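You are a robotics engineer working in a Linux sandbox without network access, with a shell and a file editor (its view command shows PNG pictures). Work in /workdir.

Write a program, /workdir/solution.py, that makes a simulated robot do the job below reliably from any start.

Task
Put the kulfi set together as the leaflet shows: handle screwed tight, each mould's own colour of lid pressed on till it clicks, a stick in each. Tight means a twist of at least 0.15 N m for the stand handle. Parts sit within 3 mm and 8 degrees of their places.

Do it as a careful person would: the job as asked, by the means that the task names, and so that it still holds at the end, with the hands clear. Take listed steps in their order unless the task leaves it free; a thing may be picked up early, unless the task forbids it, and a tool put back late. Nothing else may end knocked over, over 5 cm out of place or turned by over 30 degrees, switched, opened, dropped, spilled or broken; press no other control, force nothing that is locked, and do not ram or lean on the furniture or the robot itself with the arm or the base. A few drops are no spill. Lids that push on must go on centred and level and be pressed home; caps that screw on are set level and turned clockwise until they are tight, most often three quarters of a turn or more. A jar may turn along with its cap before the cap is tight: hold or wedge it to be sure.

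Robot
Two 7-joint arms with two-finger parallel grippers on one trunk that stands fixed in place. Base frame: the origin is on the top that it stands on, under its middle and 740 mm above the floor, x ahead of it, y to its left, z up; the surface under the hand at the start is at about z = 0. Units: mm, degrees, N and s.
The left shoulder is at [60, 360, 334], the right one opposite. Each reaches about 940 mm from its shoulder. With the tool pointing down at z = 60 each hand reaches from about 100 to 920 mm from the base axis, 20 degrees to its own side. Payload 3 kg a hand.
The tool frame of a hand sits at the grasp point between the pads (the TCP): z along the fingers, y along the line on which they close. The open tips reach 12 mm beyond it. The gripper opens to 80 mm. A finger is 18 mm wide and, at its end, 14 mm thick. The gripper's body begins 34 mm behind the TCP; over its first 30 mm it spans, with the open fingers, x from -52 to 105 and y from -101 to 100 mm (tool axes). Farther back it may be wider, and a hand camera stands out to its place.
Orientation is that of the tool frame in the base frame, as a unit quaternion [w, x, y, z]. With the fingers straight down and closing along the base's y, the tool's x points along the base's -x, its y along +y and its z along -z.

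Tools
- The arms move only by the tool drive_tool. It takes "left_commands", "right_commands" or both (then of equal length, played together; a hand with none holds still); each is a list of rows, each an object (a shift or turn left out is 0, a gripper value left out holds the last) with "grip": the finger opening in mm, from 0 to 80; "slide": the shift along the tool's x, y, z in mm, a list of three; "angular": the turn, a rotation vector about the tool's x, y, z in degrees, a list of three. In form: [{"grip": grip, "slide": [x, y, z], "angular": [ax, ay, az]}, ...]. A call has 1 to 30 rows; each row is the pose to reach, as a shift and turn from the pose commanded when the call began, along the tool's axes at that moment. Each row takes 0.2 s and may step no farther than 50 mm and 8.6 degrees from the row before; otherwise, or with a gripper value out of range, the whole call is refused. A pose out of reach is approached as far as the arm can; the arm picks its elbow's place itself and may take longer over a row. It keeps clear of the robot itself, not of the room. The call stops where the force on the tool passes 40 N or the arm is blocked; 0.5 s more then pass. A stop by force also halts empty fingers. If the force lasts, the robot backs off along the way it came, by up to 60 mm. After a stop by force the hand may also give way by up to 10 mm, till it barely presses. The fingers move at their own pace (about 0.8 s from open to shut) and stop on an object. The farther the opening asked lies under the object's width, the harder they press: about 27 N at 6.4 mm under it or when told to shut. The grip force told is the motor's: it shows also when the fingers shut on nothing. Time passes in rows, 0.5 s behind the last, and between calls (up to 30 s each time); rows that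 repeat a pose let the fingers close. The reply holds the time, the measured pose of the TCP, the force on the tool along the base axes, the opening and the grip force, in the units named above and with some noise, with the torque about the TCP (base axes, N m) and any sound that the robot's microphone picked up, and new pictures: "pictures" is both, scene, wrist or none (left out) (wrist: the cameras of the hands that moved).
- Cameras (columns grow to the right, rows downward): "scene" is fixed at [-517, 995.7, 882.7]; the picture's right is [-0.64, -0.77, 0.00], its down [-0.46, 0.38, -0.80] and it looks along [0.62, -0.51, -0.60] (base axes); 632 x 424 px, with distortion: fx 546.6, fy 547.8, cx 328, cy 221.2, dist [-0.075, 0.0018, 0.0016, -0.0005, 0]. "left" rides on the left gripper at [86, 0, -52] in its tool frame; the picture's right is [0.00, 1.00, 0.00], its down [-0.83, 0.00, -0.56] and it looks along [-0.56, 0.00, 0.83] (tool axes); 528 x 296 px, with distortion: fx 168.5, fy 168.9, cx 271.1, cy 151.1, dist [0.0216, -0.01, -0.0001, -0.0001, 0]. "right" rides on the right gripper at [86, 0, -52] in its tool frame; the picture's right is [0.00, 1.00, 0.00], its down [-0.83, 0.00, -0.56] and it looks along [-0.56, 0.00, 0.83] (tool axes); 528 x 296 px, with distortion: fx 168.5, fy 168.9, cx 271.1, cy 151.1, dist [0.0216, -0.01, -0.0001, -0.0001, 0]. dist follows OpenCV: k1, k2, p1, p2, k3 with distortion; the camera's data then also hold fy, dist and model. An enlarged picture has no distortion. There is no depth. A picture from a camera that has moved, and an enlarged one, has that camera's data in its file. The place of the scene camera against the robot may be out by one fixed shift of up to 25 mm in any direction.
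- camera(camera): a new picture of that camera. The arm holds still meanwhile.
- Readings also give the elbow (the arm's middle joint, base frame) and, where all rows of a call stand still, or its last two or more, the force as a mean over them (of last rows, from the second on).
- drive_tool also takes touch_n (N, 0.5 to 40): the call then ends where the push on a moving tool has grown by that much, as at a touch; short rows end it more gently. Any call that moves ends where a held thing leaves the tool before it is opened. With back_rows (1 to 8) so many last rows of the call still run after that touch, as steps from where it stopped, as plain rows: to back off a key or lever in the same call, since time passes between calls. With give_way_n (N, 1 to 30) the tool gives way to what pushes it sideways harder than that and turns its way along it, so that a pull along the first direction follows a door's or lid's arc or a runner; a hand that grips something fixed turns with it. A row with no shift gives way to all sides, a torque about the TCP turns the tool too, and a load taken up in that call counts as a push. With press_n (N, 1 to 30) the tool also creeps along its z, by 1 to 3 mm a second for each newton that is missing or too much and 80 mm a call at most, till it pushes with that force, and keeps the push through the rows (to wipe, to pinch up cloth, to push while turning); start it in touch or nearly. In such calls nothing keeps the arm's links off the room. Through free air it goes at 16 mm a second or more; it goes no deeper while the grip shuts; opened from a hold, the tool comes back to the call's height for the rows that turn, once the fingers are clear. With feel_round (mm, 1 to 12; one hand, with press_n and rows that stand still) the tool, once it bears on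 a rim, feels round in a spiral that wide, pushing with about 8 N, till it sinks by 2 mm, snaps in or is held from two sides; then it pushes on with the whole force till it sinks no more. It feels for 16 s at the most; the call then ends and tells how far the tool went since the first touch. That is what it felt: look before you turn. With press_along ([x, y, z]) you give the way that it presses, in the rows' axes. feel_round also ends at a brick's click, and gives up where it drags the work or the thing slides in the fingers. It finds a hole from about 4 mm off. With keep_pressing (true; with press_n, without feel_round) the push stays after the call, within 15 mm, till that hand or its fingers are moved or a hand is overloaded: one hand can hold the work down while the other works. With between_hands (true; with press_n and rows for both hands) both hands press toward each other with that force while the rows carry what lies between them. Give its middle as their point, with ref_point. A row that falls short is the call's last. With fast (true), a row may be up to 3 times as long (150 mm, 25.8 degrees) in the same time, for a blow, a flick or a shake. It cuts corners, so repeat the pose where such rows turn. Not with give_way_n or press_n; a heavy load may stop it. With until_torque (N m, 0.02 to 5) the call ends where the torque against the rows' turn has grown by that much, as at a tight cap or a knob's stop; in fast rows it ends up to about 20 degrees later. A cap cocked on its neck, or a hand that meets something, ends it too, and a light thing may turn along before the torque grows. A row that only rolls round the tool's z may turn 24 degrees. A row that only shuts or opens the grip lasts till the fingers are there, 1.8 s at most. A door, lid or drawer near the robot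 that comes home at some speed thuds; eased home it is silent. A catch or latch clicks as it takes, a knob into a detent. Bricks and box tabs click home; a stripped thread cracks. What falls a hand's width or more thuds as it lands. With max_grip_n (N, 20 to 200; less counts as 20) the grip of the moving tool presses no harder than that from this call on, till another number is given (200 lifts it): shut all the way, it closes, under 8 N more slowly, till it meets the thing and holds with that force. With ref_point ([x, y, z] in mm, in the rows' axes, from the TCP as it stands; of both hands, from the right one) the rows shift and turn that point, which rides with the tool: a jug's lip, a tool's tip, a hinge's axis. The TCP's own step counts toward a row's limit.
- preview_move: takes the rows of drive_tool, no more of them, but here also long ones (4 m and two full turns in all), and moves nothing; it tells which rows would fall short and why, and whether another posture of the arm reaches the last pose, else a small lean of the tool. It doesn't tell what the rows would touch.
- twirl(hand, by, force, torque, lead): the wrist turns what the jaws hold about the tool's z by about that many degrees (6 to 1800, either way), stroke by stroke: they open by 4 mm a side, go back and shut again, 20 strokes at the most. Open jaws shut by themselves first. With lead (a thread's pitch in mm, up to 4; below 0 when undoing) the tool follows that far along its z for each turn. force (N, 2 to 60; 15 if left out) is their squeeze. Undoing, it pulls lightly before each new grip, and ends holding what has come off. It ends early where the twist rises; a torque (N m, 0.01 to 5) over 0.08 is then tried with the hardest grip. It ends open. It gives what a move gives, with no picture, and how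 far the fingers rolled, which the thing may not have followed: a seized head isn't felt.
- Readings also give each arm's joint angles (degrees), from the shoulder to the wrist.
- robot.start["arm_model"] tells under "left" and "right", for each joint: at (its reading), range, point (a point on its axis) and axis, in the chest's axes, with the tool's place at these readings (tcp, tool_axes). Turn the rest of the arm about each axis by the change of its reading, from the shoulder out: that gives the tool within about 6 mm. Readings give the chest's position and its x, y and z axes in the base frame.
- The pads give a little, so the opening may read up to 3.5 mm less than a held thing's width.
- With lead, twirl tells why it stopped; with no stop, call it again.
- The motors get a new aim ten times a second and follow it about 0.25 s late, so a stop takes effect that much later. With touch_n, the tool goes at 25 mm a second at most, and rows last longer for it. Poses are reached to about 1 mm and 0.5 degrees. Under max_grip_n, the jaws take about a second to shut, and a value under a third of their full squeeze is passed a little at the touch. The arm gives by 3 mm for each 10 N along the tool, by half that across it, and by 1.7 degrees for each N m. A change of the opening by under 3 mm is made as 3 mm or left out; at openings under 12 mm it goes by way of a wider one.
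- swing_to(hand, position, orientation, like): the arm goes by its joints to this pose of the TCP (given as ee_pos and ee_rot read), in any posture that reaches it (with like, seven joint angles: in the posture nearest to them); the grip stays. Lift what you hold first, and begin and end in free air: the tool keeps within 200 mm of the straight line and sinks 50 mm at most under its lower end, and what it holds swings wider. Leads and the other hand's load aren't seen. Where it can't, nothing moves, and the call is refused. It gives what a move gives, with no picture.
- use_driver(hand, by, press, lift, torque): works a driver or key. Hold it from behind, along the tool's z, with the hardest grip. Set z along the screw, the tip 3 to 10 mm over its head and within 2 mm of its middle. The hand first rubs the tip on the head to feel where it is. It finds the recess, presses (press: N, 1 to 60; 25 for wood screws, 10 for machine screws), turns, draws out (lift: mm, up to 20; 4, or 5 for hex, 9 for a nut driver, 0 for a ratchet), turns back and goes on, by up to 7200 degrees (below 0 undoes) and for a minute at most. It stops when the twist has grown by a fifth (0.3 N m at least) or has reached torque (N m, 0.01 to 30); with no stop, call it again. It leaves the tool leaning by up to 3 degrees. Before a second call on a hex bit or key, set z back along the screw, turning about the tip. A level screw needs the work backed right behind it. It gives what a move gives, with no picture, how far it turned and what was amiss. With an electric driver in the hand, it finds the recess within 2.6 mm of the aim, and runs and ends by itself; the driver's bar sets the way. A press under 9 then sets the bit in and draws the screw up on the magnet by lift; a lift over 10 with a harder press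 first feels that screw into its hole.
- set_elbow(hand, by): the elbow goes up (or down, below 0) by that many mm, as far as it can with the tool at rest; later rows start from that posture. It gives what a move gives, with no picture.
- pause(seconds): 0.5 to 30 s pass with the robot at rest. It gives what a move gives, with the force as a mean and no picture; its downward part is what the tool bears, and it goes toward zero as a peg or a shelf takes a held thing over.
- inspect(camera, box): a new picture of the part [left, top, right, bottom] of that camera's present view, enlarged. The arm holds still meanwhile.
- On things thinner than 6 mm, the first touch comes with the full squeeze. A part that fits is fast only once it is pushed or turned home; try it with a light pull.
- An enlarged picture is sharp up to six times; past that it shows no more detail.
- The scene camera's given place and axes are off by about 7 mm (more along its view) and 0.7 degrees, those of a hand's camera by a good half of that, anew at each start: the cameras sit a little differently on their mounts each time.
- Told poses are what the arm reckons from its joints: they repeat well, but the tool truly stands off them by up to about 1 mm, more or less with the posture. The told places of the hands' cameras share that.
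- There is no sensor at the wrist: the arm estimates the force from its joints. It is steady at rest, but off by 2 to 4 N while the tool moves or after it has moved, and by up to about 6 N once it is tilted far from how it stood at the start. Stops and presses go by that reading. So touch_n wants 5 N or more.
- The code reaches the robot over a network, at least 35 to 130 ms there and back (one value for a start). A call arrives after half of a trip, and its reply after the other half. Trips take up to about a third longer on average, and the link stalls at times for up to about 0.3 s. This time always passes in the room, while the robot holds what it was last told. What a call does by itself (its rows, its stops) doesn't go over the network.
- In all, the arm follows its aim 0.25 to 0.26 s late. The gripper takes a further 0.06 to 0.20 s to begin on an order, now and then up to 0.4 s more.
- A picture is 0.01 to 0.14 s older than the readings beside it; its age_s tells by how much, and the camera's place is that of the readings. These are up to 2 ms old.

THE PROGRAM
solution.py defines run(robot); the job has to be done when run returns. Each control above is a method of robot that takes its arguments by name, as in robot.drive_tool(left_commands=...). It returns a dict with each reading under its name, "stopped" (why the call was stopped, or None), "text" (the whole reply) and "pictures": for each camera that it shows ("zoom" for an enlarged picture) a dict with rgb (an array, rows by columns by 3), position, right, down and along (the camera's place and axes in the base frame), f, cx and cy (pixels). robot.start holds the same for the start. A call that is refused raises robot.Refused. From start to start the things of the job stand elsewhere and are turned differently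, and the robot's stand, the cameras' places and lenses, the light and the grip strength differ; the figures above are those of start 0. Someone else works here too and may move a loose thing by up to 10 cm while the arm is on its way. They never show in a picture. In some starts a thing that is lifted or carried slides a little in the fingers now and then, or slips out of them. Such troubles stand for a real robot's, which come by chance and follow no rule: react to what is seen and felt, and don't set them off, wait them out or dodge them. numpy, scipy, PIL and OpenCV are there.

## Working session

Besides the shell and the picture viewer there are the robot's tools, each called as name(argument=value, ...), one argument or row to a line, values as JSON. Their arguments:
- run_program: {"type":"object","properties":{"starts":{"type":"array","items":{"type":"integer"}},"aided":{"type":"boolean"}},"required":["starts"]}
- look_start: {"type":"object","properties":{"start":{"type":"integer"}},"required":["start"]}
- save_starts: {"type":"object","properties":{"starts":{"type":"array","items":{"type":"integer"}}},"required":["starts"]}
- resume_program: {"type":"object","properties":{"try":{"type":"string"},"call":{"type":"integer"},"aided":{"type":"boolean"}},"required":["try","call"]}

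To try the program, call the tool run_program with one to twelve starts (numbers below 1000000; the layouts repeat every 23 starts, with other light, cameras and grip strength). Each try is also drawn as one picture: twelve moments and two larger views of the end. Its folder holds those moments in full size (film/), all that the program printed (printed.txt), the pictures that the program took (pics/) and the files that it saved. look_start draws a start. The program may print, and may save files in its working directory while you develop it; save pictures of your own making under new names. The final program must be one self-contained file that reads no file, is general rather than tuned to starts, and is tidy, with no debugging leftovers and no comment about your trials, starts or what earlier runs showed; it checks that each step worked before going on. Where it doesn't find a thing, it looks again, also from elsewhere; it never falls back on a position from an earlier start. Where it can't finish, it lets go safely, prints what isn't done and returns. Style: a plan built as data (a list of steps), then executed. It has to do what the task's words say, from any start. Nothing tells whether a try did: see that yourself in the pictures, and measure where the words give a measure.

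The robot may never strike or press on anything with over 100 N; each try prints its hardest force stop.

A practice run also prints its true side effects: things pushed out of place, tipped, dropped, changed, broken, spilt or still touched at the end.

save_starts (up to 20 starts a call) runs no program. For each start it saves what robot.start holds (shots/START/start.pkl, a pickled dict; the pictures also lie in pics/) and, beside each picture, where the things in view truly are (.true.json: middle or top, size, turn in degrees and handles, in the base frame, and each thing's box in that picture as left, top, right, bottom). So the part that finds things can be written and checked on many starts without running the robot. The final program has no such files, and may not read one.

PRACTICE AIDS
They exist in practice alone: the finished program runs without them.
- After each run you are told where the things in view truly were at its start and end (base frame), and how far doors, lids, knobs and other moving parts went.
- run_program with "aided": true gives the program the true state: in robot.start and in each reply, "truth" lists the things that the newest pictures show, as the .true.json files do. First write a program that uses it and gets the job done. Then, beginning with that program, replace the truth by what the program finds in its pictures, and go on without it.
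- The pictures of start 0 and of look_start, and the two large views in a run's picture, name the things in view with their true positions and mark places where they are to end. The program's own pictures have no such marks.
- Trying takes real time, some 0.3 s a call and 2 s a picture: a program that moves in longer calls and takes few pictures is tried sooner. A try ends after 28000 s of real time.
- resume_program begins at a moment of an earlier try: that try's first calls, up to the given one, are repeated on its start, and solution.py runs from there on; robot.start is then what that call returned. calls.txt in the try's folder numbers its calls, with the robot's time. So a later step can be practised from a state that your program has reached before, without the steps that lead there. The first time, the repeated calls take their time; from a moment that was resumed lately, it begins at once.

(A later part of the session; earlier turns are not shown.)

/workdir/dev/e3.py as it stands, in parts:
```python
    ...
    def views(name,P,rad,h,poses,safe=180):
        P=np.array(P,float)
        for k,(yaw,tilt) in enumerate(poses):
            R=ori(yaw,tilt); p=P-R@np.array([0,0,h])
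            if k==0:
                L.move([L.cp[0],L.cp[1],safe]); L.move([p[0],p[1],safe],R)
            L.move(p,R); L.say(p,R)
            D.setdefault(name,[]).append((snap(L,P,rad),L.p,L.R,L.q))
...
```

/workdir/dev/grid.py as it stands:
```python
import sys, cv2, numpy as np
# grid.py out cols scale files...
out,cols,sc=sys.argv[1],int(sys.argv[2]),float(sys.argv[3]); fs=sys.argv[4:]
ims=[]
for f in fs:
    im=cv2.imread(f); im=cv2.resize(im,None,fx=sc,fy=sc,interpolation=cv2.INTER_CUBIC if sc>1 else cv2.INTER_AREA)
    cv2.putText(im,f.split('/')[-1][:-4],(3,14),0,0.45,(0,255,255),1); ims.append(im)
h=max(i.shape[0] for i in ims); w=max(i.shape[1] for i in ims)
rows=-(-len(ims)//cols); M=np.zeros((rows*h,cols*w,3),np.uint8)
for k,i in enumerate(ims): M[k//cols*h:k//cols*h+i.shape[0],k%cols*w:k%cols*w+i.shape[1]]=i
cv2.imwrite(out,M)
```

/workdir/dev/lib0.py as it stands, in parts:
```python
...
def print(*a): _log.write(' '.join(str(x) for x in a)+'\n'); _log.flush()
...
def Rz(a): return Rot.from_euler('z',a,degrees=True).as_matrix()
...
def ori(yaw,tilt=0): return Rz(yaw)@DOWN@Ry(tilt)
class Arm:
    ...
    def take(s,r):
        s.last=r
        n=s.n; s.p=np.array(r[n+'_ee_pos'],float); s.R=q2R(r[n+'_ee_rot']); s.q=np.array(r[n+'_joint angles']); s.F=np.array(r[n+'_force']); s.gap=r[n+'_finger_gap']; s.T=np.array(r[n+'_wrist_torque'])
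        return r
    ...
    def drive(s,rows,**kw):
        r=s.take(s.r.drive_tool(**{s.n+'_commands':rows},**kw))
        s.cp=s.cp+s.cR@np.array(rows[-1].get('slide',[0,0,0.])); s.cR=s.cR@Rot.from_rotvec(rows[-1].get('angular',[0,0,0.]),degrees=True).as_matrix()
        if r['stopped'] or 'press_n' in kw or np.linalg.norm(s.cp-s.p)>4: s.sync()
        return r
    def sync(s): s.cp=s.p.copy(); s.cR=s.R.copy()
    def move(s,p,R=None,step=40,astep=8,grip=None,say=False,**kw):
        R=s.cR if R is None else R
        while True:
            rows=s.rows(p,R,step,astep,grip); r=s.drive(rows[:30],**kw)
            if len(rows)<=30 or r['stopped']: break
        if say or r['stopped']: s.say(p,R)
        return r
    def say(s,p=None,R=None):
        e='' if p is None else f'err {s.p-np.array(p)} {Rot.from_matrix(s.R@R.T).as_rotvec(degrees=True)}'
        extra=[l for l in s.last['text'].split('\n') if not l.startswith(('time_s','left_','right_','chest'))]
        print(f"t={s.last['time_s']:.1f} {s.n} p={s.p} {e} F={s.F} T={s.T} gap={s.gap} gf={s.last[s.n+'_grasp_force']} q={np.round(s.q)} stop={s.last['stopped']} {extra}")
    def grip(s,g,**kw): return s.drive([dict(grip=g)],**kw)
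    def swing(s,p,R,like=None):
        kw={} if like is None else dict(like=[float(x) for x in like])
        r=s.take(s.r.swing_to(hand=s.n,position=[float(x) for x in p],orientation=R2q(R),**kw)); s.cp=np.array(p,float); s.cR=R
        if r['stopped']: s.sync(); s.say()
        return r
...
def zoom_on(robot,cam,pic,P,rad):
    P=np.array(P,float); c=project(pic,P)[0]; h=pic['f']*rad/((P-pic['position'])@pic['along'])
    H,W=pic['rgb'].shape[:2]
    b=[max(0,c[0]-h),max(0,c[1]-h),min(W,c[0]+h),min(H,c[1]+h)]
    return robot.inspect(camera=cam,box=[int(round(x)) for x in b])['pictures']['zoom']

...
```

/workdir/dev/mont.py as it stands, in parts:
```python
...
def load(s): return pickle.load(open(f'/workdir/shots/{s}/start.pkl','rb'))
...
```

View /workdir/v/a.png

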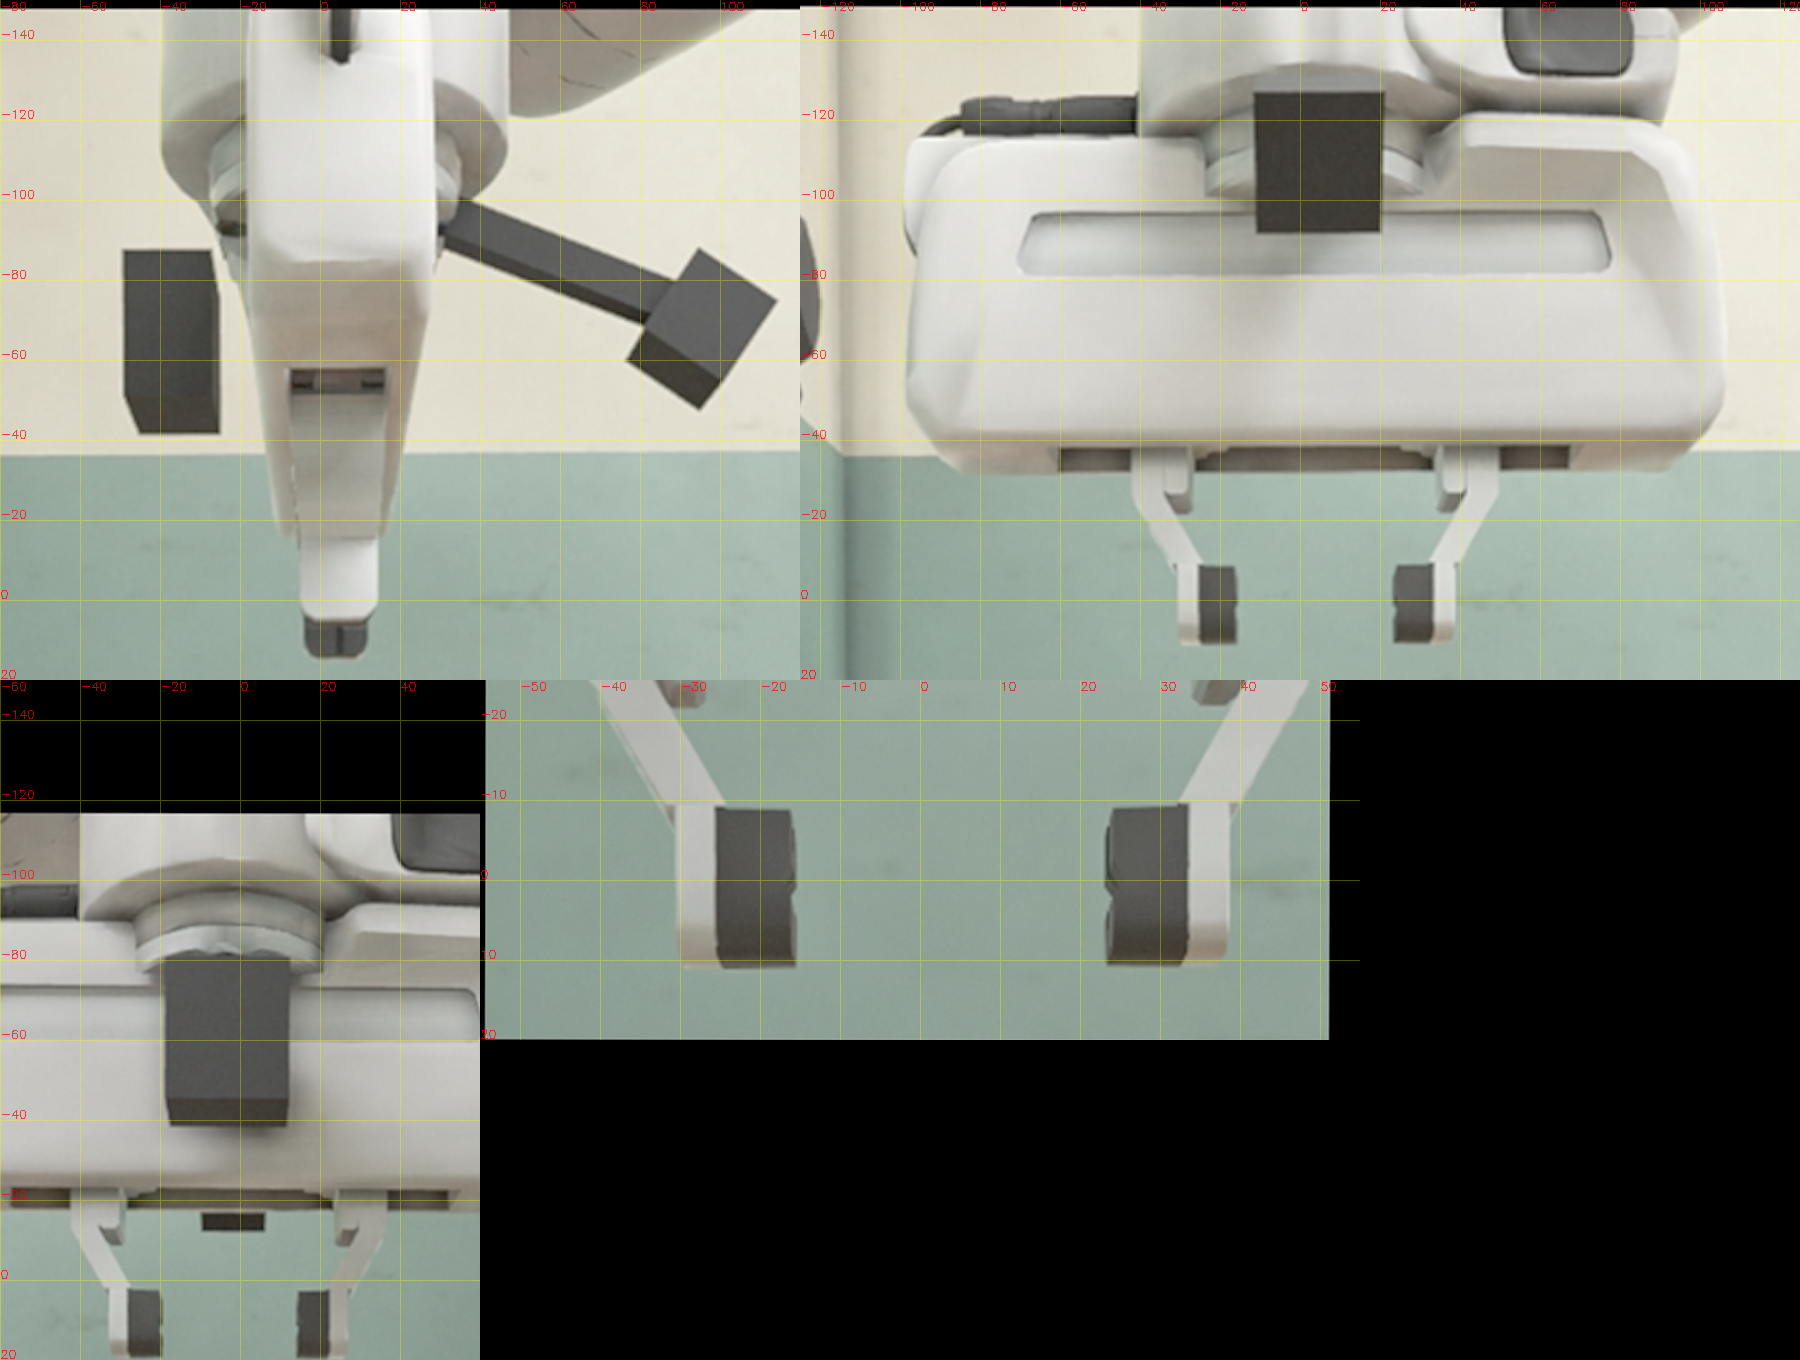

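View /workdir/v/c.png

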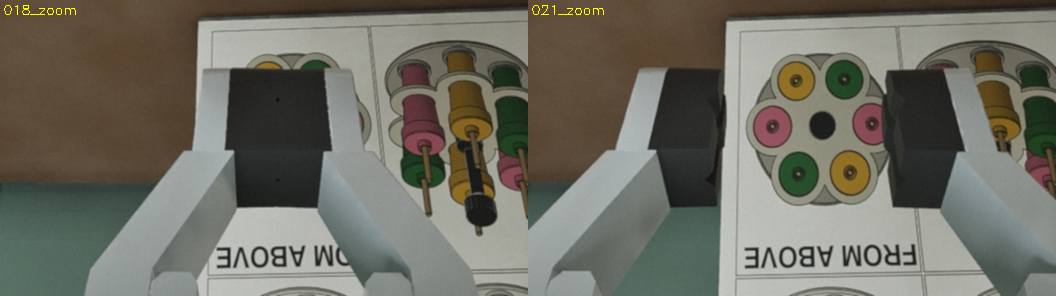

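View /workdir/v/b.png

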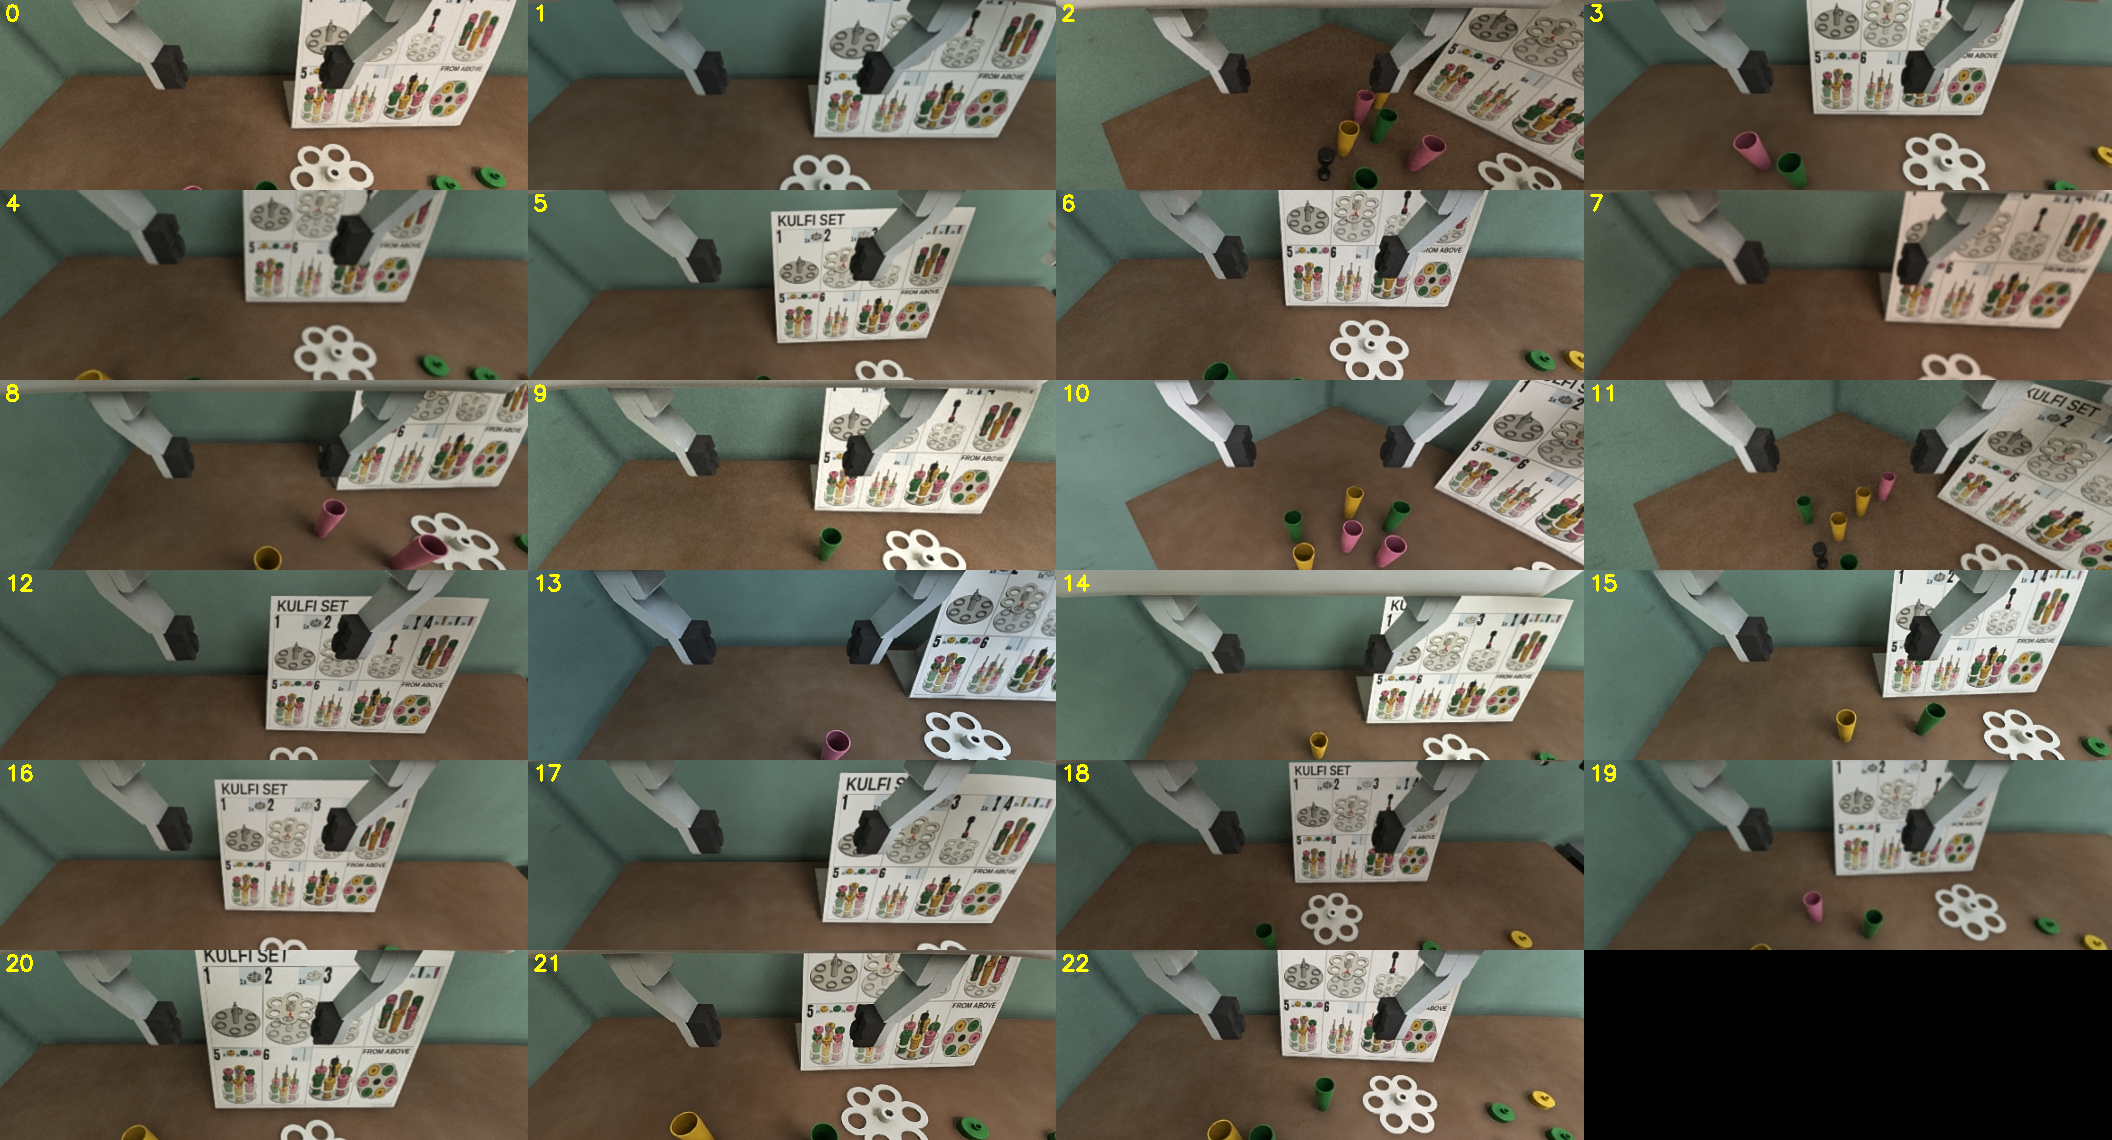

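```bash
cd /workdir; python3 - <<'E'
import pickle,numpy as np
from scipy.spatial.transform import Rotation as Rot
np.set_printoptions(precision=2,suppress=True,linewidth=200)
for s in range(0,23):
    d=pickle.load(open(f'shots/{s}/start.pkl','rb')); p=d['pictures']['left']; q=d['left_ee_rot']; R=Rot.from_quat(q[1:]+q[:1]).as_matrix()
    print(s,R.T@(p['position']-d['left_ee_pos']),R.T@p['along'],R.T@p['right'],p['f'],p['cx'],p['cy'],p['dist'][:2])
E
cat >> dev/lib0.py <<'E'
def tru(arm,name,near=None,show=True):
    r=arm.r.camera(camera=arm.n); T=r['truth']; T=T['things'] if isinstance(T,dict) else T
    T=[t for t in T if t['name']==name]
    if near is not None: T.sort(key=lambda t:np.hypot(t['centre'][0]-near[0],t['centre'][1]-near[1]))
    if not T: print('   truth: none',name); return None
    t=T[0]
    if show: print('   truth',name,t['centre'],'yaw',t['yaw'],'tilt',t['tilt'],t['foot_top_z'],{k:v for k,v in t.items() if k not in('name','centre','yaw','tilt','foot_top_z','size','box')})
    return t
def V(*a): return np.array(a,float)
def scene(robot,P,rad): return zoom_on(robot,'scene',SC,P,rad)
SC=dict(position=V(181.3,-552.4,611.9),right=V(0.951,-0.3093,0),down=V(-0.1987,-0.611,-0.7663),along=V(0.237,0.7287,-0.6425),f=470.5,cx=328,cy=221,rgb=np.zeros((424,632,3)))
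OFF=V(-.7,-.5,.9)
E
python3 -c "
import pickle;p=pickle.load(open('shots/19/start.pkl','rb'))['pictures']['scene'];print(p['f'],p['cx'],p['cy'])"
cat > dev/e5.py <<'E'
def run(robot):
    global SC; SC=robot.start['pictures']['scene']
    L=Arm(robot,'left'); Rr=Arm(robot,'right')
    Rr.move([450,-450,350],ori(0))
    R=ori(-40,25)
    L.move([456,126,200],R,grip=50); L.move([456,126,60])
    t=tru(L,'mould holder'); c=V(*t['centre'][:2],0)+OFF
    L.move(c+V(0,0,60)); t=tru(L,'mould holder'); c=V(*t['centre'][:2],0)+OFF
    L.move(c+V(0,0,20),say=True); L.grip(0,max_grip_n=40); L.say()
    L.move(c+V(0,0,120),say=True); h=tru(L,'mould holder')
    b=V(229,209,0)+OFF; dy=(-78-h['yaw']+30)%60-30
    L.move(b+V(0,0,105),Rz(dy)@R,say=True); tru(L,'mould holder'); tru(L,'kulfi stand base'); scene(robot,b+V(0,0,70),70)
    L.move(b+V(0,0,56),touch_n=10,say=True); tru(L,'mould holder'); tru(L,'kulfi stand base'); scene(robot,b+V(0,0,50),70)
    L.move(L.cp+V(0,0,1.5),say=True)
    L.move(L.cp+V(160,-40,0),step=15,say=True); tru(L,'mould holder'); tru(L,'kulfi stand base')
    L.grip(50); L.move(L.cp+V(0,0,120)); tru(L,'mould holder'); b=tru(L,'kulfi stand base')
    R=ori(20,45)
    L.move([330,330,200],R); L.move(V(201,410,140)); t=tru(L,'stand handle'); c=V(*t['centre'][:2],0)+OFF
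    L.move(c+V(0,0,82),say=True); L.grip(0); L.say(); L.move(c+V(0,0,200),say=True); tru(L,'stand handle')
    L.move([330,280,200],ori(-10,45)); tru(L,'stand handle');  L.move([330,280,90]); L.move([330,280,78],touch_n=6,say=True); scene(robot,V(330,280,60),70); L.grip(50); L.move([330,280,160]); t=tru(L,'stand handle'); c=V(*t['centre'][:2],0)+OFF
    L.move([330,280,160],ori(-10,0),say=True)
E
cat dev/lib0.py dev/e5.py > solution.py; sed -i 's/^def tru/def tru/' solution.py
```

```text
0 [ 86.8    0.6  -52.33] [-0.56  0.    0.83] [ 0.  1. -0.] 168.5 271.1 151.1 [ 0.02 -0.01]
1 [ 86.5   0.3 -52.7] [-0.56 -0.    0.83] [-0.  1.  0.] 168.5 271.1 151.1 [ 0.02 -0.01]
2 [ 85.     0.36 -50.1 ] [-0.56  0.    0.83] [ 0.  1. -0.] 168.5 271.1 151.1 [ 0.02 -0.01]
3 [ 86.49   0.51 -52.67] [-0.56 -0.    0.83] [-0.  1.  0.] 168.5 271.1 151.1 [ 0.02 -0.01]
4 [ 86.    -0.1  -52.33] [-0.56 -0.    0.83] [-0.  1.  0.] 168.5 271.1 151.1 [ 0.02 -0.01]
5 [ 85.7   0.5 -52.5] [-0.56 -0.    0.83] [0. 1. 0.] 168.5 271.1 151.1 [ 0.02 -0.01]
6 [ 86.21   0.7  -52.73] [-0.56  0.    0.83] [ 0.  1. -0.] 168.5 271.1 151.1 [ 0.02 -0.01]
7 [ 87.    0.2 -52.7] [-0.56 -0.    0.83] [-0.  1.  0.] 168.5 271.1 151.1 [ 0.02 -0.01]
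8 [ 86.09  -0.6  -52.55] [-0.56  0.    0.83] [ 0.  1. -0.] 168.5 271.1 151.1 [ 0.02 -0.01]
9 [ 87.1  -0.2 -52.5] [-0.56  0.    0.83] [-0.  1. -0.] 168.5 271.1 151.1 [ 0.02 -0.01]
10 [ 87.1   -0.13 -52.5 ] [-0.56  0.    0.83] [-0.  1. -0.] 168.5 271.1 151.1 [ 0.02 -0.01]
11 [ 86.4    0.63 -52.7 ] [-0.56 -0.    0.83] [-0.  1. -0.] 168.5 271.1 151.1 [ 0.02 -0.01]
12 [ 85.99   0.36 -52.77] [-0.56 -0.    0.83] [-0.  1. -0.] 168.5 271.1 151.1 [ 0.02 -0.01]
13 [ 85.91   0.42 -52.53] [-0.56 -0.    0.83] [-0.  1. -0.] 168.5 271.1 151.1 [ 0.02 -0.01]
14 [ 85.4  -0.2 -50.6] [-0.56  0.    0.83] [ 0.  1. -0.] 168.5 271.1 151.1 [ 0.02 -0.01]
15 [ 86.5   -0.57 -53.  ] [-0.56  0.    0.83] [ 0.  1. -0.] 168.5 271.1 151.1 [ 0.02 -0.01]
16 [ 86.9   -0.23 -52.7 ] [-0.56 -0.    0.83] [-0.  1.  0.] 168.5 271.1 151.1 [ 0.02 -0.01]
17 [ 85.99   0.37 -52.47] [-0.56  0.    0.83] [-0.  1. -0.] 168.5 271.1 151.1 [ 0.02 -0.01]
18 [ 85.9    0.17 -52.5 ] [-0.56 -0.    0.83] [-0.  1.  0.] 168.5 271.1 151.1 [ 0.02 -0.01]
19 [ 87.01  -0.4  -52.73] [-0.56  0.    0.83] [ 0.  1. -0.] 168.5 271.1 151.1 [ 0.02 -0.01]
20 [ 86.3   -0.29 -52.6 ] [-0.56 -0.    0.83] [-0.  1.  0.] 168.5 271.1 151.1 [ 0.02 -0.01]
21 [ 85.8  -0.2 -52.5] [-0.56  0.    0.83] [-0.  1. -0.] 168.5 271.1 151.1 [ 0.02 -0.01]
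22 [ 86.7   0.8 -52.8] [-0.56 -0.    0.83] [-0.  1.  0.] 168.5 271.1 151.1 [ 0.02 -0.01]
471.1 328.0 221.2
```

run_program(
  starts=[19],
  aided=true,
)

```text
start 19: the program ran to its end; ended at 41 s after 42 calls; force stops 0; side effects: none; picture: runs/010_start19/film.png
truly, at the start (base frame, mm): kulfi stand base middle [229.0, 209.0, 37.0], turned -78.0 degrees; mould holder middle [456.0, 126.0, 11.0], turned -69.0 degrees; kulfi mould middle [275.0, 355.0, 43.0], turned -89.0 degrees; bamboo stick middle [110.0, -31.0, 67.0], turned -69.0 degrees; kulfi mould middle [385.0, 394.0, 43.0], turned -83.0 degrees; bamboo stick middle [123.0, -63.0, 67.0], turned -69.0 degrees; kulfi mould middle [156.0, 515.0, 43.0], turned -114.0 degrees; bamboo stick middle [135.0, -94.0, 67.0], turned -69.0 degrees; kulfi mould middle [429.0, 522.0, 43.0], turned -64.0 degrees; bamboo stick middle [148.0, -126.0, 67.0], turned -69.0 degrees; kulfi mould middle [292.0, 518.0, 43.0], turned -64.0 degrees; bamboo stick middle [160.0, -158.0, 67.0], turned -69.0 degrees; kulfi mould middle [308.0, 603.0, 43.0], turned -97.0 degrees; bamboo stick middle [172.0, -189.0, 67.0], turned -69.0 degrees; stand handle middle [201.0, 410.0, 44.0], turned -118.0 degrees; mould lid middle [194.0, 41.0, 10.0], turned -90.0 degrees
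truly, at the end (base frame, mm): kulfi stand base middle [388.0, 168.0, 37.0], turned -78.0 degrees; mould holder middle [388.0, 168.0, 55.0], turned -78.0 degrees; kulfi mould middle [275.0, 355.0, 43.0], turned -89.0 degrees; bamboo stick middle [110.0, -31.0, 67.0], turned -69.0 degrees; kulfi mould middle [385.0, 394.0, 43.0], turned -83.0 degrees; bamboo stick middle [123.0, -63.0, 67.0], turned -69.0 degrees; kulfi mould middle [156.0, 515.0, 43.0], turned -114.0 degrees; bamboo stick middle [135.0, -94.0, 67.0], turned -69.0 degrees; kulfi mould middle [429.0, 522.0, 43.0], turned -64.0 degrees; bamboo stick middle [148.0, -126.0, 67.0], turned -69.0 degrees; kulfi mould middle [292.0, 518.0, 43.0], turned -64.0 degrees; bamboo stick middle [160.0, -158.0, 67.0], turned -69.0 degrees; kulfi mould middle [308.0, 603.0, 43.0], turned -97.0 degrees; bamboo stick middle [172.0, -189.0, 67.0], turned -69.0 degrees; stand handle middle [331.0, 279.0, 44.0], turned -148.0 degrees; mould lid middle [194.0, 41.0, 10.0], turned -90.0 degrees
```

```bash
cd /workdir; d=$(dev/last); sed 's/\["left joints.*//' $d/log.txt | cut -c1-260; tail -1 $d/calls.txt; python3 dev/grid.py v/a.png 3 1 $d/pics/*zoom.png $(ls $d/pics/*left.png | sed -n '5p;11p;15p')
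```

```text
   truth mould holder [456.0, 126.0, 11.0] yaw -69.0 tilt 0 [0.0, 22.0] {}
   truth mould holder [456.0, 126.0, 11.0] yaw -69.0 tilt 0 [0.0, 22.0] {}
t=9.5 left p=[455.4 125.5  20.7] err [ 0.1  0.  -0.2] [-0.02 -0.03 -0.03] F=[ 0.4 -0.9  0.9] T=[ 0.08  0.04 -0.06] gap=50.0 gf=0.1 q=[ 45.  32. -13. 125.   5.  49. -11.] stop=None 
t=11.1 left p=[455.3 125.6  20.8]  F=[ 0.3 -1.2  1. ] T=[ 0.05 -0.02 -0.07] gap=25.2 gf=39.1 q=[ 45.  32. -13. 125.   5.  49. -11.] stop=None 
t=12.3 left p=[454.9 126.5 120.9] err [-0.4  1.   0. ] [-0.02 -0.03 -0.03] F=[ 0.1 -1.3 -1.5] T=[ 0.15 -0.06 -0.15] gap=25.2 gf=39.9 q=[ 46.  18. -14. 127.   1.  60.  -9.] stop=None 
   truth mould holder [455.0, 126.0, 111.0] yaw -69.0 tilt 0 [100.0, 122.0] {}
t=14.6 left p=[228.  209.1 105.9] err [-0.3  0.6  0. ] [ 0.13 -0.31 -0.06] F=[ 1.  -0.7 -0.2] T=[ 0.08  0.19 -0.18] gap=25.2 gf=39.5 q=[ 54. -12. -12. 170.  -7.  46.   0.] stop=None 
   truth mould holder [228.0, 209.0, 96.0] yaw -78.0 tilt 0 [84.0, 108.0] {}
   truth kulfi stand base [229.0, 209.0, 37.0] yaw -78.0 tilt 0 [0.0, 74.0] {}
t=17.6 left p=[228.3 208.7  65. ] err [0.  0.2 8.1] [ 0.13 -0.31 -0.06] F=[-0.7 -2.1  0.4] T=[ 0.18 -0.08 -0.18] gap=25.2 gf=39.3 q=[ 54.  -1. -12. 170.  -5.  36.  -1.] stop=stopped in row 2 (left hand): the force on the tool changed by as much as was asked; t
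   truth mould holder [229.0, 209.0, 55.0] yaw -78.0 tilt 0 [44.0, 66.0] {}
   truth kulfi stand base [229.0, 209.0, 37.0] yaw -78.0 tilt 0 [0.0, 74.0] {}
t=18.8 left p=[228.3 209.   66.2] err [ 0.   0.3 -0.3] [0. 0. 0.] F=[-0.4 -1.8  0. ] T=[ 0.15 -0.09 -0.22] gap=25.2 gf=39.6 q=[ 54.  -1. -12. 170.  -5.  36.  -1.] stop=None 
t=21.6 left p=[388.6 168.5  66.1] err [ 0.3 -0.2 -0.4] [-0.09  0.29  0.17] F=[-0.6 -0.9 -0.3] T=[ 0.14 -0.09 -0.19] gap=25.2 gf=39.0 q=[ 47.  16. -14. 143.  -4.  46. -12.] stop=None 
   truth mould holder [389.0, 168.0, 56.0] yaw -78.0 tilt 0 [45.0, 67.0] {}
   truth kulfi stand base [388.0, 168.0, 37.0] yaw -78.0 tilt 0 [0.0, 74.0] {}
   truth mould holder [388.0, 168.0, 55.0] yaw -78.0 tilt 0 [44.0, 66.0] {}
   truth kulfi stand base [388.0, 168.0, 37.0] yaw -78.0 tilt 0 [0.0, 74.0] {}
   truth stand handle [201.0, 410.0, 44.0] yaw -118.0 tilt 0 [0.0, 88.0] {}
t=29.6 left p=[200.5 409.1  82.2] err [ 0.2 -0.4 -0.7] [-0.21  0.49 -0.12] F=[-0.7 -1.7  0.6] T=[ 0.19 -0.18 -0.2 ] gap=50.2 gf=0.0 q=[ 21.  -1. -41. 169.  -0.  57.   0.] stop=None 
t=31.0 left p=[200.  409.9  82. ]  F=[-0.5 -1.9  1.1] T=[ 0.23 -0.18 -0.24] gap=28.6 gf=39.7 q=[ 21.  -1. -41. 170.  -1.  56.   0.] stop=None 
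t=32.2 left p=[200.8 409.6 200.7] err [ 0.5  0.1 -0.2] [-0.27  0.22 -0.08] F=[-1.2 -1.3  0.5] T=[ 0.14 -0.18 -0.17] gap=28.6 gf=39.4 q=[ 13. -33. -37. 168. -13.  87.  15.] stop=None 
   truth stand handle [202.0, 410.0, 163.0] yaw -118.0 tilt 0 [118.0, 207.0] {}
   truth stand handle [332.0, 279.0, 161.0] yaw -148.0 tilt 0 [117.0, 205.0] {}
t=36.6 left p=[329.9 279.6  81.8] err [-0.1 -0.4  3.8] [-0.08  0.47  0.12] F=[ 0.3 -2.   2. ] T=[ 0.14 -0.14 -0.22] gap=28.6 gf=39.2 q=[ 40.  15. -24. 146.  10.  66.  -4.] stop=stopped in row 1 (left hand): the force on the tool changed by as much as was asked
   truth stand handle [331.0, 279.0, 44.0] yaw -148.0 tilt 0 [0.0, 88.0] {}
t=41.0 left p=[330.1 280.1 159.5] err [ 0.1  0.1 -0.5] [-0.04 -0.46  0.02] F=[0.1 0.7 1.3] T=[-0.11  0.17  0.02] gap=49.6 gf=0.1 q=[ 60. -43. -59. 173. -54.  46.  42.] stop=None 
42 41.0 s drive_tool
```

View /workdir/v/a.png

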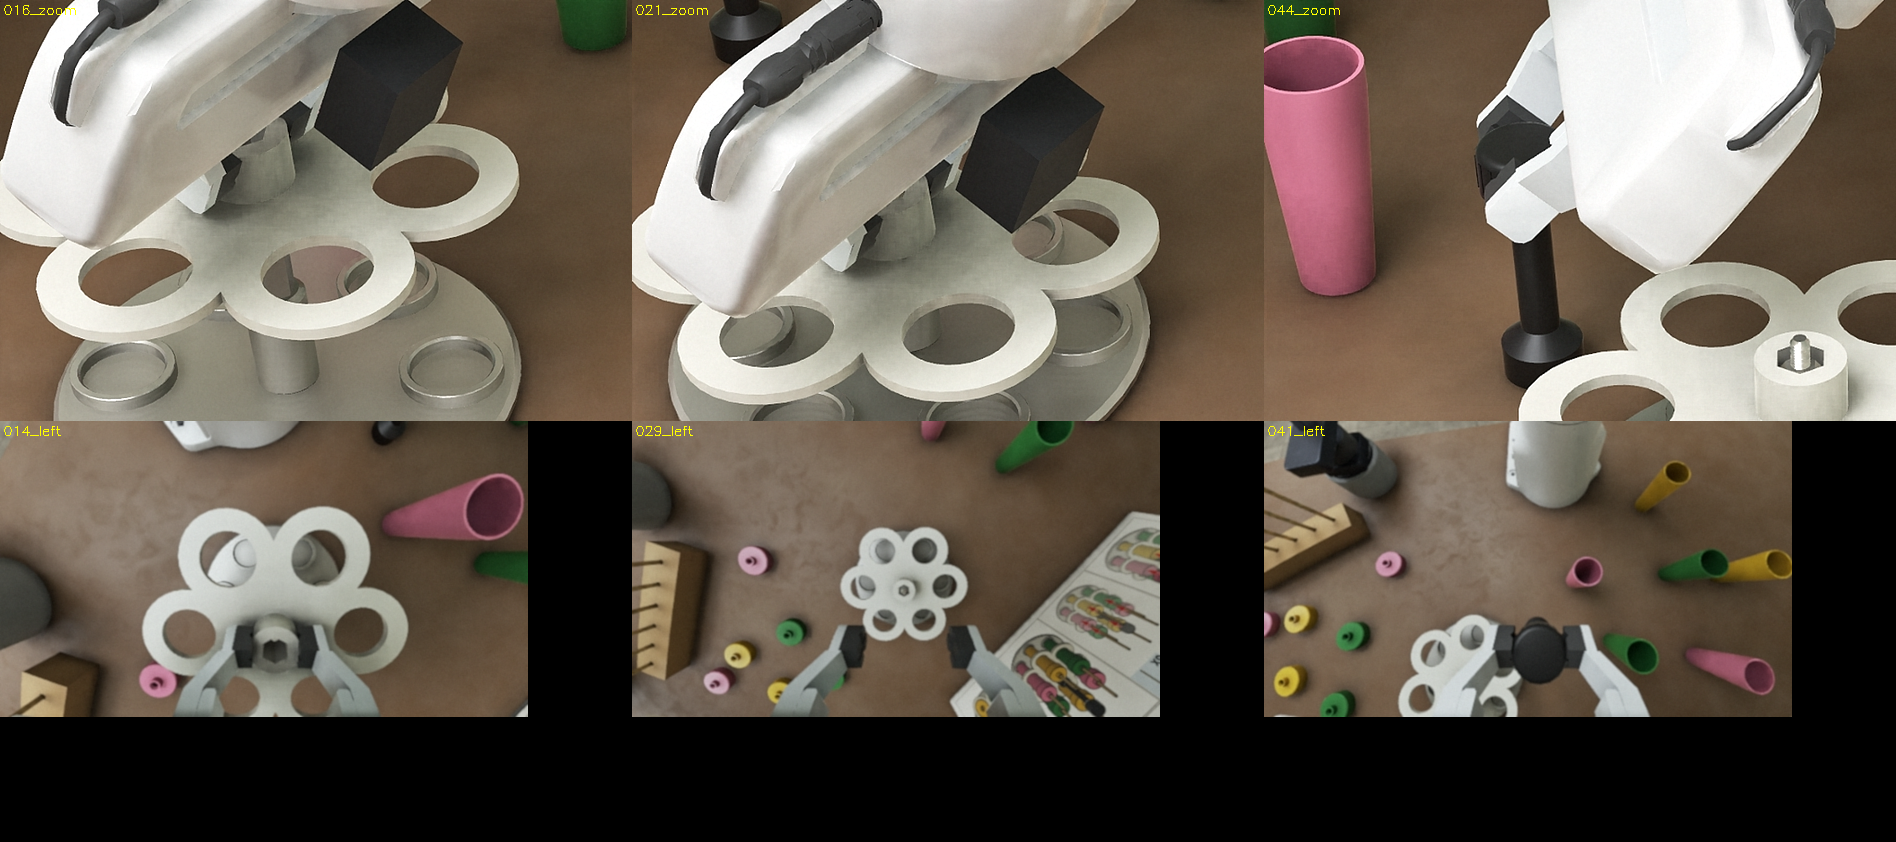

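```bash
cd /workdir; python3 - <<'E'
import pickle,numpy as np
np.set_printoptions(precision=2,suppress=True,linewidth=200)
D=pickle.load(open('runs/008_start19/views.pkl','rb'))
A=np.array([R.T@(pic['position']-p) for v in D.values() for pic,p,R,q in v]); print(A.mean(0),A.std(0))
E
cat > dev/e6.py <<'E'
def run(robot):
    L=Arm(robot,'left'); L.swing([330,280,160],ori(-10))
    c=V(331,279,0)+OFF; b=V(388,168,0)+OFF
    L.move(c+V(0,0,82),say=True); L.grip(0,max_grip_n=40); L.say(); L.move(c+V(0,0,180))
    L.move(b+V(0,0,180),ori(-120),say=True); tru(L,'stand handle'); L.move(b+V(0,0,162),say=True); tru(L,'stand handle')
    L.move(b+V(0,0,145),touch_n=8,say=True); tru(L,'stand handle'); tru(L,'kulfi stand base'); scene(robot,b+V(0,0,75),40)
    for k in range(2):
        L.drive([dict(angular=[0,0,15*i]) for i in range(1,7)],press_n=10,until_torque=.2); L.say(); tru(L,'stand handle'); tru(L,'kulfi stand base')
    scene(robot,b+V(0,0,75),40)
    for k in range(3):
        L.take(robot.twirl(hand='left',by=720,force=30,torque=.25,lead=1.0)); L.sync(); L.say(); tru(L,'stand handle'); tru(L,'kulfi stand base'); scene(robot,b+V(0,0,75),40)
E
cat dev/lib0.py dev/e6.py > solution.py; cat > dev/show <<'E'
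#!/bin/bash
d=$(/workdir/dev/last); sed -E 's/"left joints allow[^"]*",? ?//' $d/log.txt | cut -c1-${1:-420}; tail -1 $d/calls.txt; echo $d
E
chmod +x dev/show
```

```text
[ 86.62  -0.44 -52.71] [0.6  0.39 0.29]
```

resume_program(
  try="runs/010_start19",
  call=42,
  aided=true,
)

```text
start 19: the program ran to its end; ended at 235 s after 31 calls; force stops 1, the hardest at 40 N; side effects: none; picture: runs/011_start19/film.png
truly, at the start (base frame, mm): kulfi stand base middle [229.0, 209.0, 37.0], turned -78.0 degrees; mould holder middle [456.0, 126.0, 11.0], turned -69.0 degrees; kulfi mould middle [275.0, 355.0, 43.0], turned -89.0 degrees; bamboo stick middle [110.0, -31.0, 67.0], turned -69.0 degrees; kulfi mould middle [385.0, 394.0, 43.0], turned -83.0 degrees; bamboo stick middle [123.0, -63.0, 67.0], turned -69.0 degrees; kulfi mould middle [156.0, 515.0, 43.0], turned -114.0 degrees; bamboo stick middle [135.0, -94.0, 67.0], turned -69.0 degrees; kulfi mould middle [429.0, 522.0, 43.0], turned -64.0 degrees; bamboo stick middle [148.0, -126.0, 67.0], turned -69.0 degrees; kulfi mould middle [292.0, 518.0, 43.0], turned -64.0 degrees; bamboo stick middle [160.0, -158.0, 67.0], turned -69.0 degrees; kulfi mould middle [308.0, 603.0, 43.0], turned -97.0 degrees; bamboo stick middle [172.0, -189.0, 67.0], turned -69.0 degrees; stand handle middle [201.0, 410.0, 44.0], turned -118.0 degrees; mould lid middle [194.0, 41.0, 10.0], turned -90.0 degrees
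truly, at the end (base frame, mm): kulfi stand base middle [392.0, 166.0, 37.0], turned 128.0 degrees; mould holder middle [393.0, 166.0, 55.0], turned 127.0 degrees; kulfi mould middle [275.0, 355.0, 43.0], turned -89.0 degrees; bamboo stick middle [110.0, -31.0, 67.0], turned -69.0 degrees; kulfi mould middle [385.0, 394.0, 43.0], turned -83.0 degrees; bamboo stick middle [123.0, -63.0, 67.0], turned -69.0 degrees; kulfi mould middle [156.0, 515.0, 43.0], turned -114.0 degrees; bamboo stick middle [135.0, -94.0, 67.0], turned -69.0 degrees; bamboo stick middle [148.0, -126.0, 67.0], turned -69.0 degrees; kulfi mould middle [292.0, 518.0, 43.0], turned -64.0 degrees; bamboo stick middle [160.0, -158.0, 67.0], turned -69.0 degrees; kulfi mould middle [308.0, 603.0, 43.0], turned -97.0 degrees; bamboo stick middle [172.0, -189.0, 67.0], turned -69.0 degrees; stand handle middle [392.0, 166.0, 110.0], turned -65.0 degrees; mould lid middle [194.0, 41.0, 10.0], turned -90.0 degrees; mould lid middle [304.0, -21.0, 10.0], turned -85.0 degrees
```

```bash
cd /workdir; dev/show 600; d=$(dev/last); python3 dev/grid.py v/a.png 3 0.7 $(ls $d/pics/*zoom.png | tail -5)
```

```text
t=46.8 left p=[330.1 278.9  82.8] err [-0.2  0.4 -0.1] [-0.1   0.12  0.02] F=[-1.1 -1.   0.4] T=[ 0.16 -0.03 -0.12] gap=49.6 gf=0.1 q=[-51. -56.  96. 168.  88.  56. -47.] stop=None []
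t=48.2 left p=[330.1 278.9  82.8]  F=[-1.1 -1.3  0.4] T=[ 0.17 -0.03 -0.12] gap=28.6 gf=37.7 q=[-51. -56.  96. 168.  88.  56. -47.] stop=None []
t=52.8 left p=[387.5 167.4 181. ] err [ 0.2 -0.1  0.1] [0.2  0.11 0.41] F=[ 0.  -0.1 -0.5] T=[ 0.04  0.06 -0.06] gap=28.6 gf=37.8 q=[ -39.  -41.   76.  155.   54.   52. -127.] stop=None []
   truth stand handle [388.0, 167.0, 142.0] yaw 103.0 tilt 0 [98.0, 187.0] {}
t=53.8 left p=[387.8 167.4 163.3] err [ 0.5 -0.1  0.4] [0.1  0.06 0.  ] F=[-1.6  0.2  1.2] T=[ 0.09 -0.03 -0.08] gap=28.6 gf=38.0 q=[ -42.  -39.   80.  155.   55.   49. -128.] stop=None []
   truth stand handle [388.0, 167.0, 125.0] yaw 102.0 tilt 0 [81.0, 169.0] {}
t=55.3 left p=[387.7 167.9 152.4] err [0.4 0.4 6.5] [0.26 0.02 0.  ] F=[-1.   0.   2.3] T=[-0.02 -0.09  0.01] gap=28.6 gf=37.9 q=[ -44.  -38.   83.  155.   57.   47. -129.] stop=stopped in row 1 (left hand): the force on the tool changed by as much as was asked; the commanded pose now lies on the row's line, as far along as the tool got ["stopped in row 1 (left hand): the force on the tool changed by as much as was asked; the commanded pose now lies on the row's line, as far along as the tool got"]
   truth stand handle [388.0, 167.0, 114.0] yaw 102.0 tilt 0 [70.0, 158.0] {}
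   truth kulfi stand base [388.0, 167.0, 37.0] yaw -78.0 tilt 0 [0.0, 74.0] {}
t=57.5 left p=[388.1 167.4 151.9]  F=[-1.1  1.1 10.1] T=[-0.2  -0.12 -0.1 ] gap=28.6 gf=38.4 q=[ -32.  -18.   68.  158.   32.   33. -202.] stop=None []
   truth stand handle [388.0, 168.0, 114.0] yaw 12.0 tilt 0 [70.0, 158.0] {}
   truth kulfi stand base [388.0, 168.0, 37.0] yaw -78.0 tilt 0 [0.0, 74.0] {}
t=60.0 left p=[392.6 162.7 145. ]  F=[-0.5 -0.3 -4.8] T=[ 0.12  0.02 -0.12] gap=28.6 gf=38.6 q=[ 110.  -65.  -88.  153.  -78.   68. -209.] stop=stopped in row 6 (left hand): the force on the tool passed its limit at 40 N (the readings are from after the stop); the commanded pose is now the measured one ['left hand out of reach, approached as far as the arm can: row 6 (row 6: joint 7 at its end (1 is at the shoulder); short by 0.0 mm and 10.0 degrees)', 'stops so far: 1, the hardest at 40 N', 'stopped in row 6 (left hand): the force on the tool passed its limit at 40 N (the readings are from af
   truth stand handle [393.0, 163.0, 115.0] yaw -65.0 tilt 0 [71.0, 159.0] {}
   truth kulfi stand base [394.0, 163.0, 38.0] yaw -129.0 tilt 0 [1.0, 76.0] {}
t=122.3 left p=[393.4 164.4 145.1]  F=[-0.6  0.1  0.2] T=[ 0.19 -0.06  0.  ] gap=44.8 gf=0.0 q=[ 85. -11. -59. 159. -21.  26. -66.] stop=None ['stops so far: 1, the hardest at 40 N', 'fingers rolled: 720.0', 'strokes: 6']
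   truth stand handle [394.0, 164.0, 112.0] yaw -66.0 tilt 0 [68.0, 156.0] {}
   truth kulfi stand base [394.0, 164.0, 37.0] yaw -131.0 tilt 0 [0.0, 74.0] {}
t=177.9 left p=[393.2 165.1 144.2]  F=[-1.   0.1  1. ] T=[ 0.   -0.03 -0.05] gap=44.8 gf=0.1 q=[ 64.  -7. -36. 160. -10.  25. -74.] stop=None ['stops so far: 1, the hardest at 40 N', 'fingers rolled: 720.0', 'strokes: 6']
   truth stand handle [393.0, 165.0, 110.0] yaw -66.0 tilt 0 [66.0, 154.0] {}
   truth kulfi stand base [393.0, 165.0, 37.0] yaw 120.0 tilt 0 [0.0, 74.0] {}
t=234.3 left p=[392.3 166.9 143.2]  F=[-1.1  0.4  1.2] T=[-0.04  0.03  0.02] gap=44.8 gf=0.2 q=[ 66.  -8. -38. 160. -12.  24. -73.] stop=None ['stops so far: 1, the hardest at 40 N', 'fingers rolled: 720.0', 'strokes: 6']
   truth stand handle [392.0, 166.0, 110.0] yaw -65.0 tilt 0 [66.0, 154.0] {}
   truth kulfi stand base [392.0, 166.0, 37.0] yaw 128.0 tilt 0 [0.0, 74.0] {}
73 234.7 s inspect
/workdir/runs/011_start19
```

```bash
cd /workdir; sed -n '43,56p' runs/011_start19/calls.txt | tr '\n' ';'; cat > dev/e7.py <<'E'
def run(robot):
    L=Arm(robot,'left'); b=V(388,167.5,0)+OFF
    L.swing(b+V(0,0,180),ori(70),like=[30,0,0,155,0,25,100]); L.say()
    L.move(b+V(0,0,160)); L.move(b+V(0,0,145),touch_n=8); L.say(); tru(L,'stand handle')
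    z=L.cp[2]
    for k in range(9):
        L.drive([dict(angular=[0,0,15*i]) for i in range(1,15)],press_n=20,until_torque=.25); L.say(); st=L.last['stopped']; tru(L,'stand handle'); tru(L,'kulfi stand base')
        if st: break
        z=L.p[2]+4; L.grip(40); L.say(); R=L.cR
        L.move([b[0],b[1],z],R); L.drive([dict(angular=[0,0,-21*i]) for i in range(1,11)]); L.grip(0); L.say()
    for k in range(3):
        L.drive([dict()]*4,press_n=20); L.say()
    for k in range(6):
        L.drive([dict(angular=[0,0,1]),dict(angular=[0,0,2]),dict(angular=[0,0,2])],press_n=20); L.say(); tru(L,'stand handle'); tru(L,'kulfi stand base')
        if abs(L.T[2])>.7: break
    for k in range(8):
        L.drive([dict(angular=[0,0,-1]),dict(angular=[0,0,-2]),dict(angular=[0,0,-2])],press_n=20); L.say(); tru(L,'stand handle')
E
cat dev/lib0.py dev/e7.py > solution.py; sed -i "s/ {extra}\")/ {[e for e in extra if not e.startswith('stop')]}\")/; s/stop={s.last\['stopped'\]}/stop={str(s.last['stopped'])[:110]}/" dev/lib0.py solution.py
```

```text
43 45.6 s swing_to;44 46.8 s drive_tool;45 48.2 s drive_tool;46 49.4 s drive_tool;47 52.8 s drive_tool;48 52.9 s camera;49 53.8 s drive_tool;50 53.9 s camera;51 55.3 s drive_tool;52 55.4 s camera;53 55.5 s camera;54 55.7 s inspect;55 57.5 s drive_tool;56 57.6 s camera;
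```

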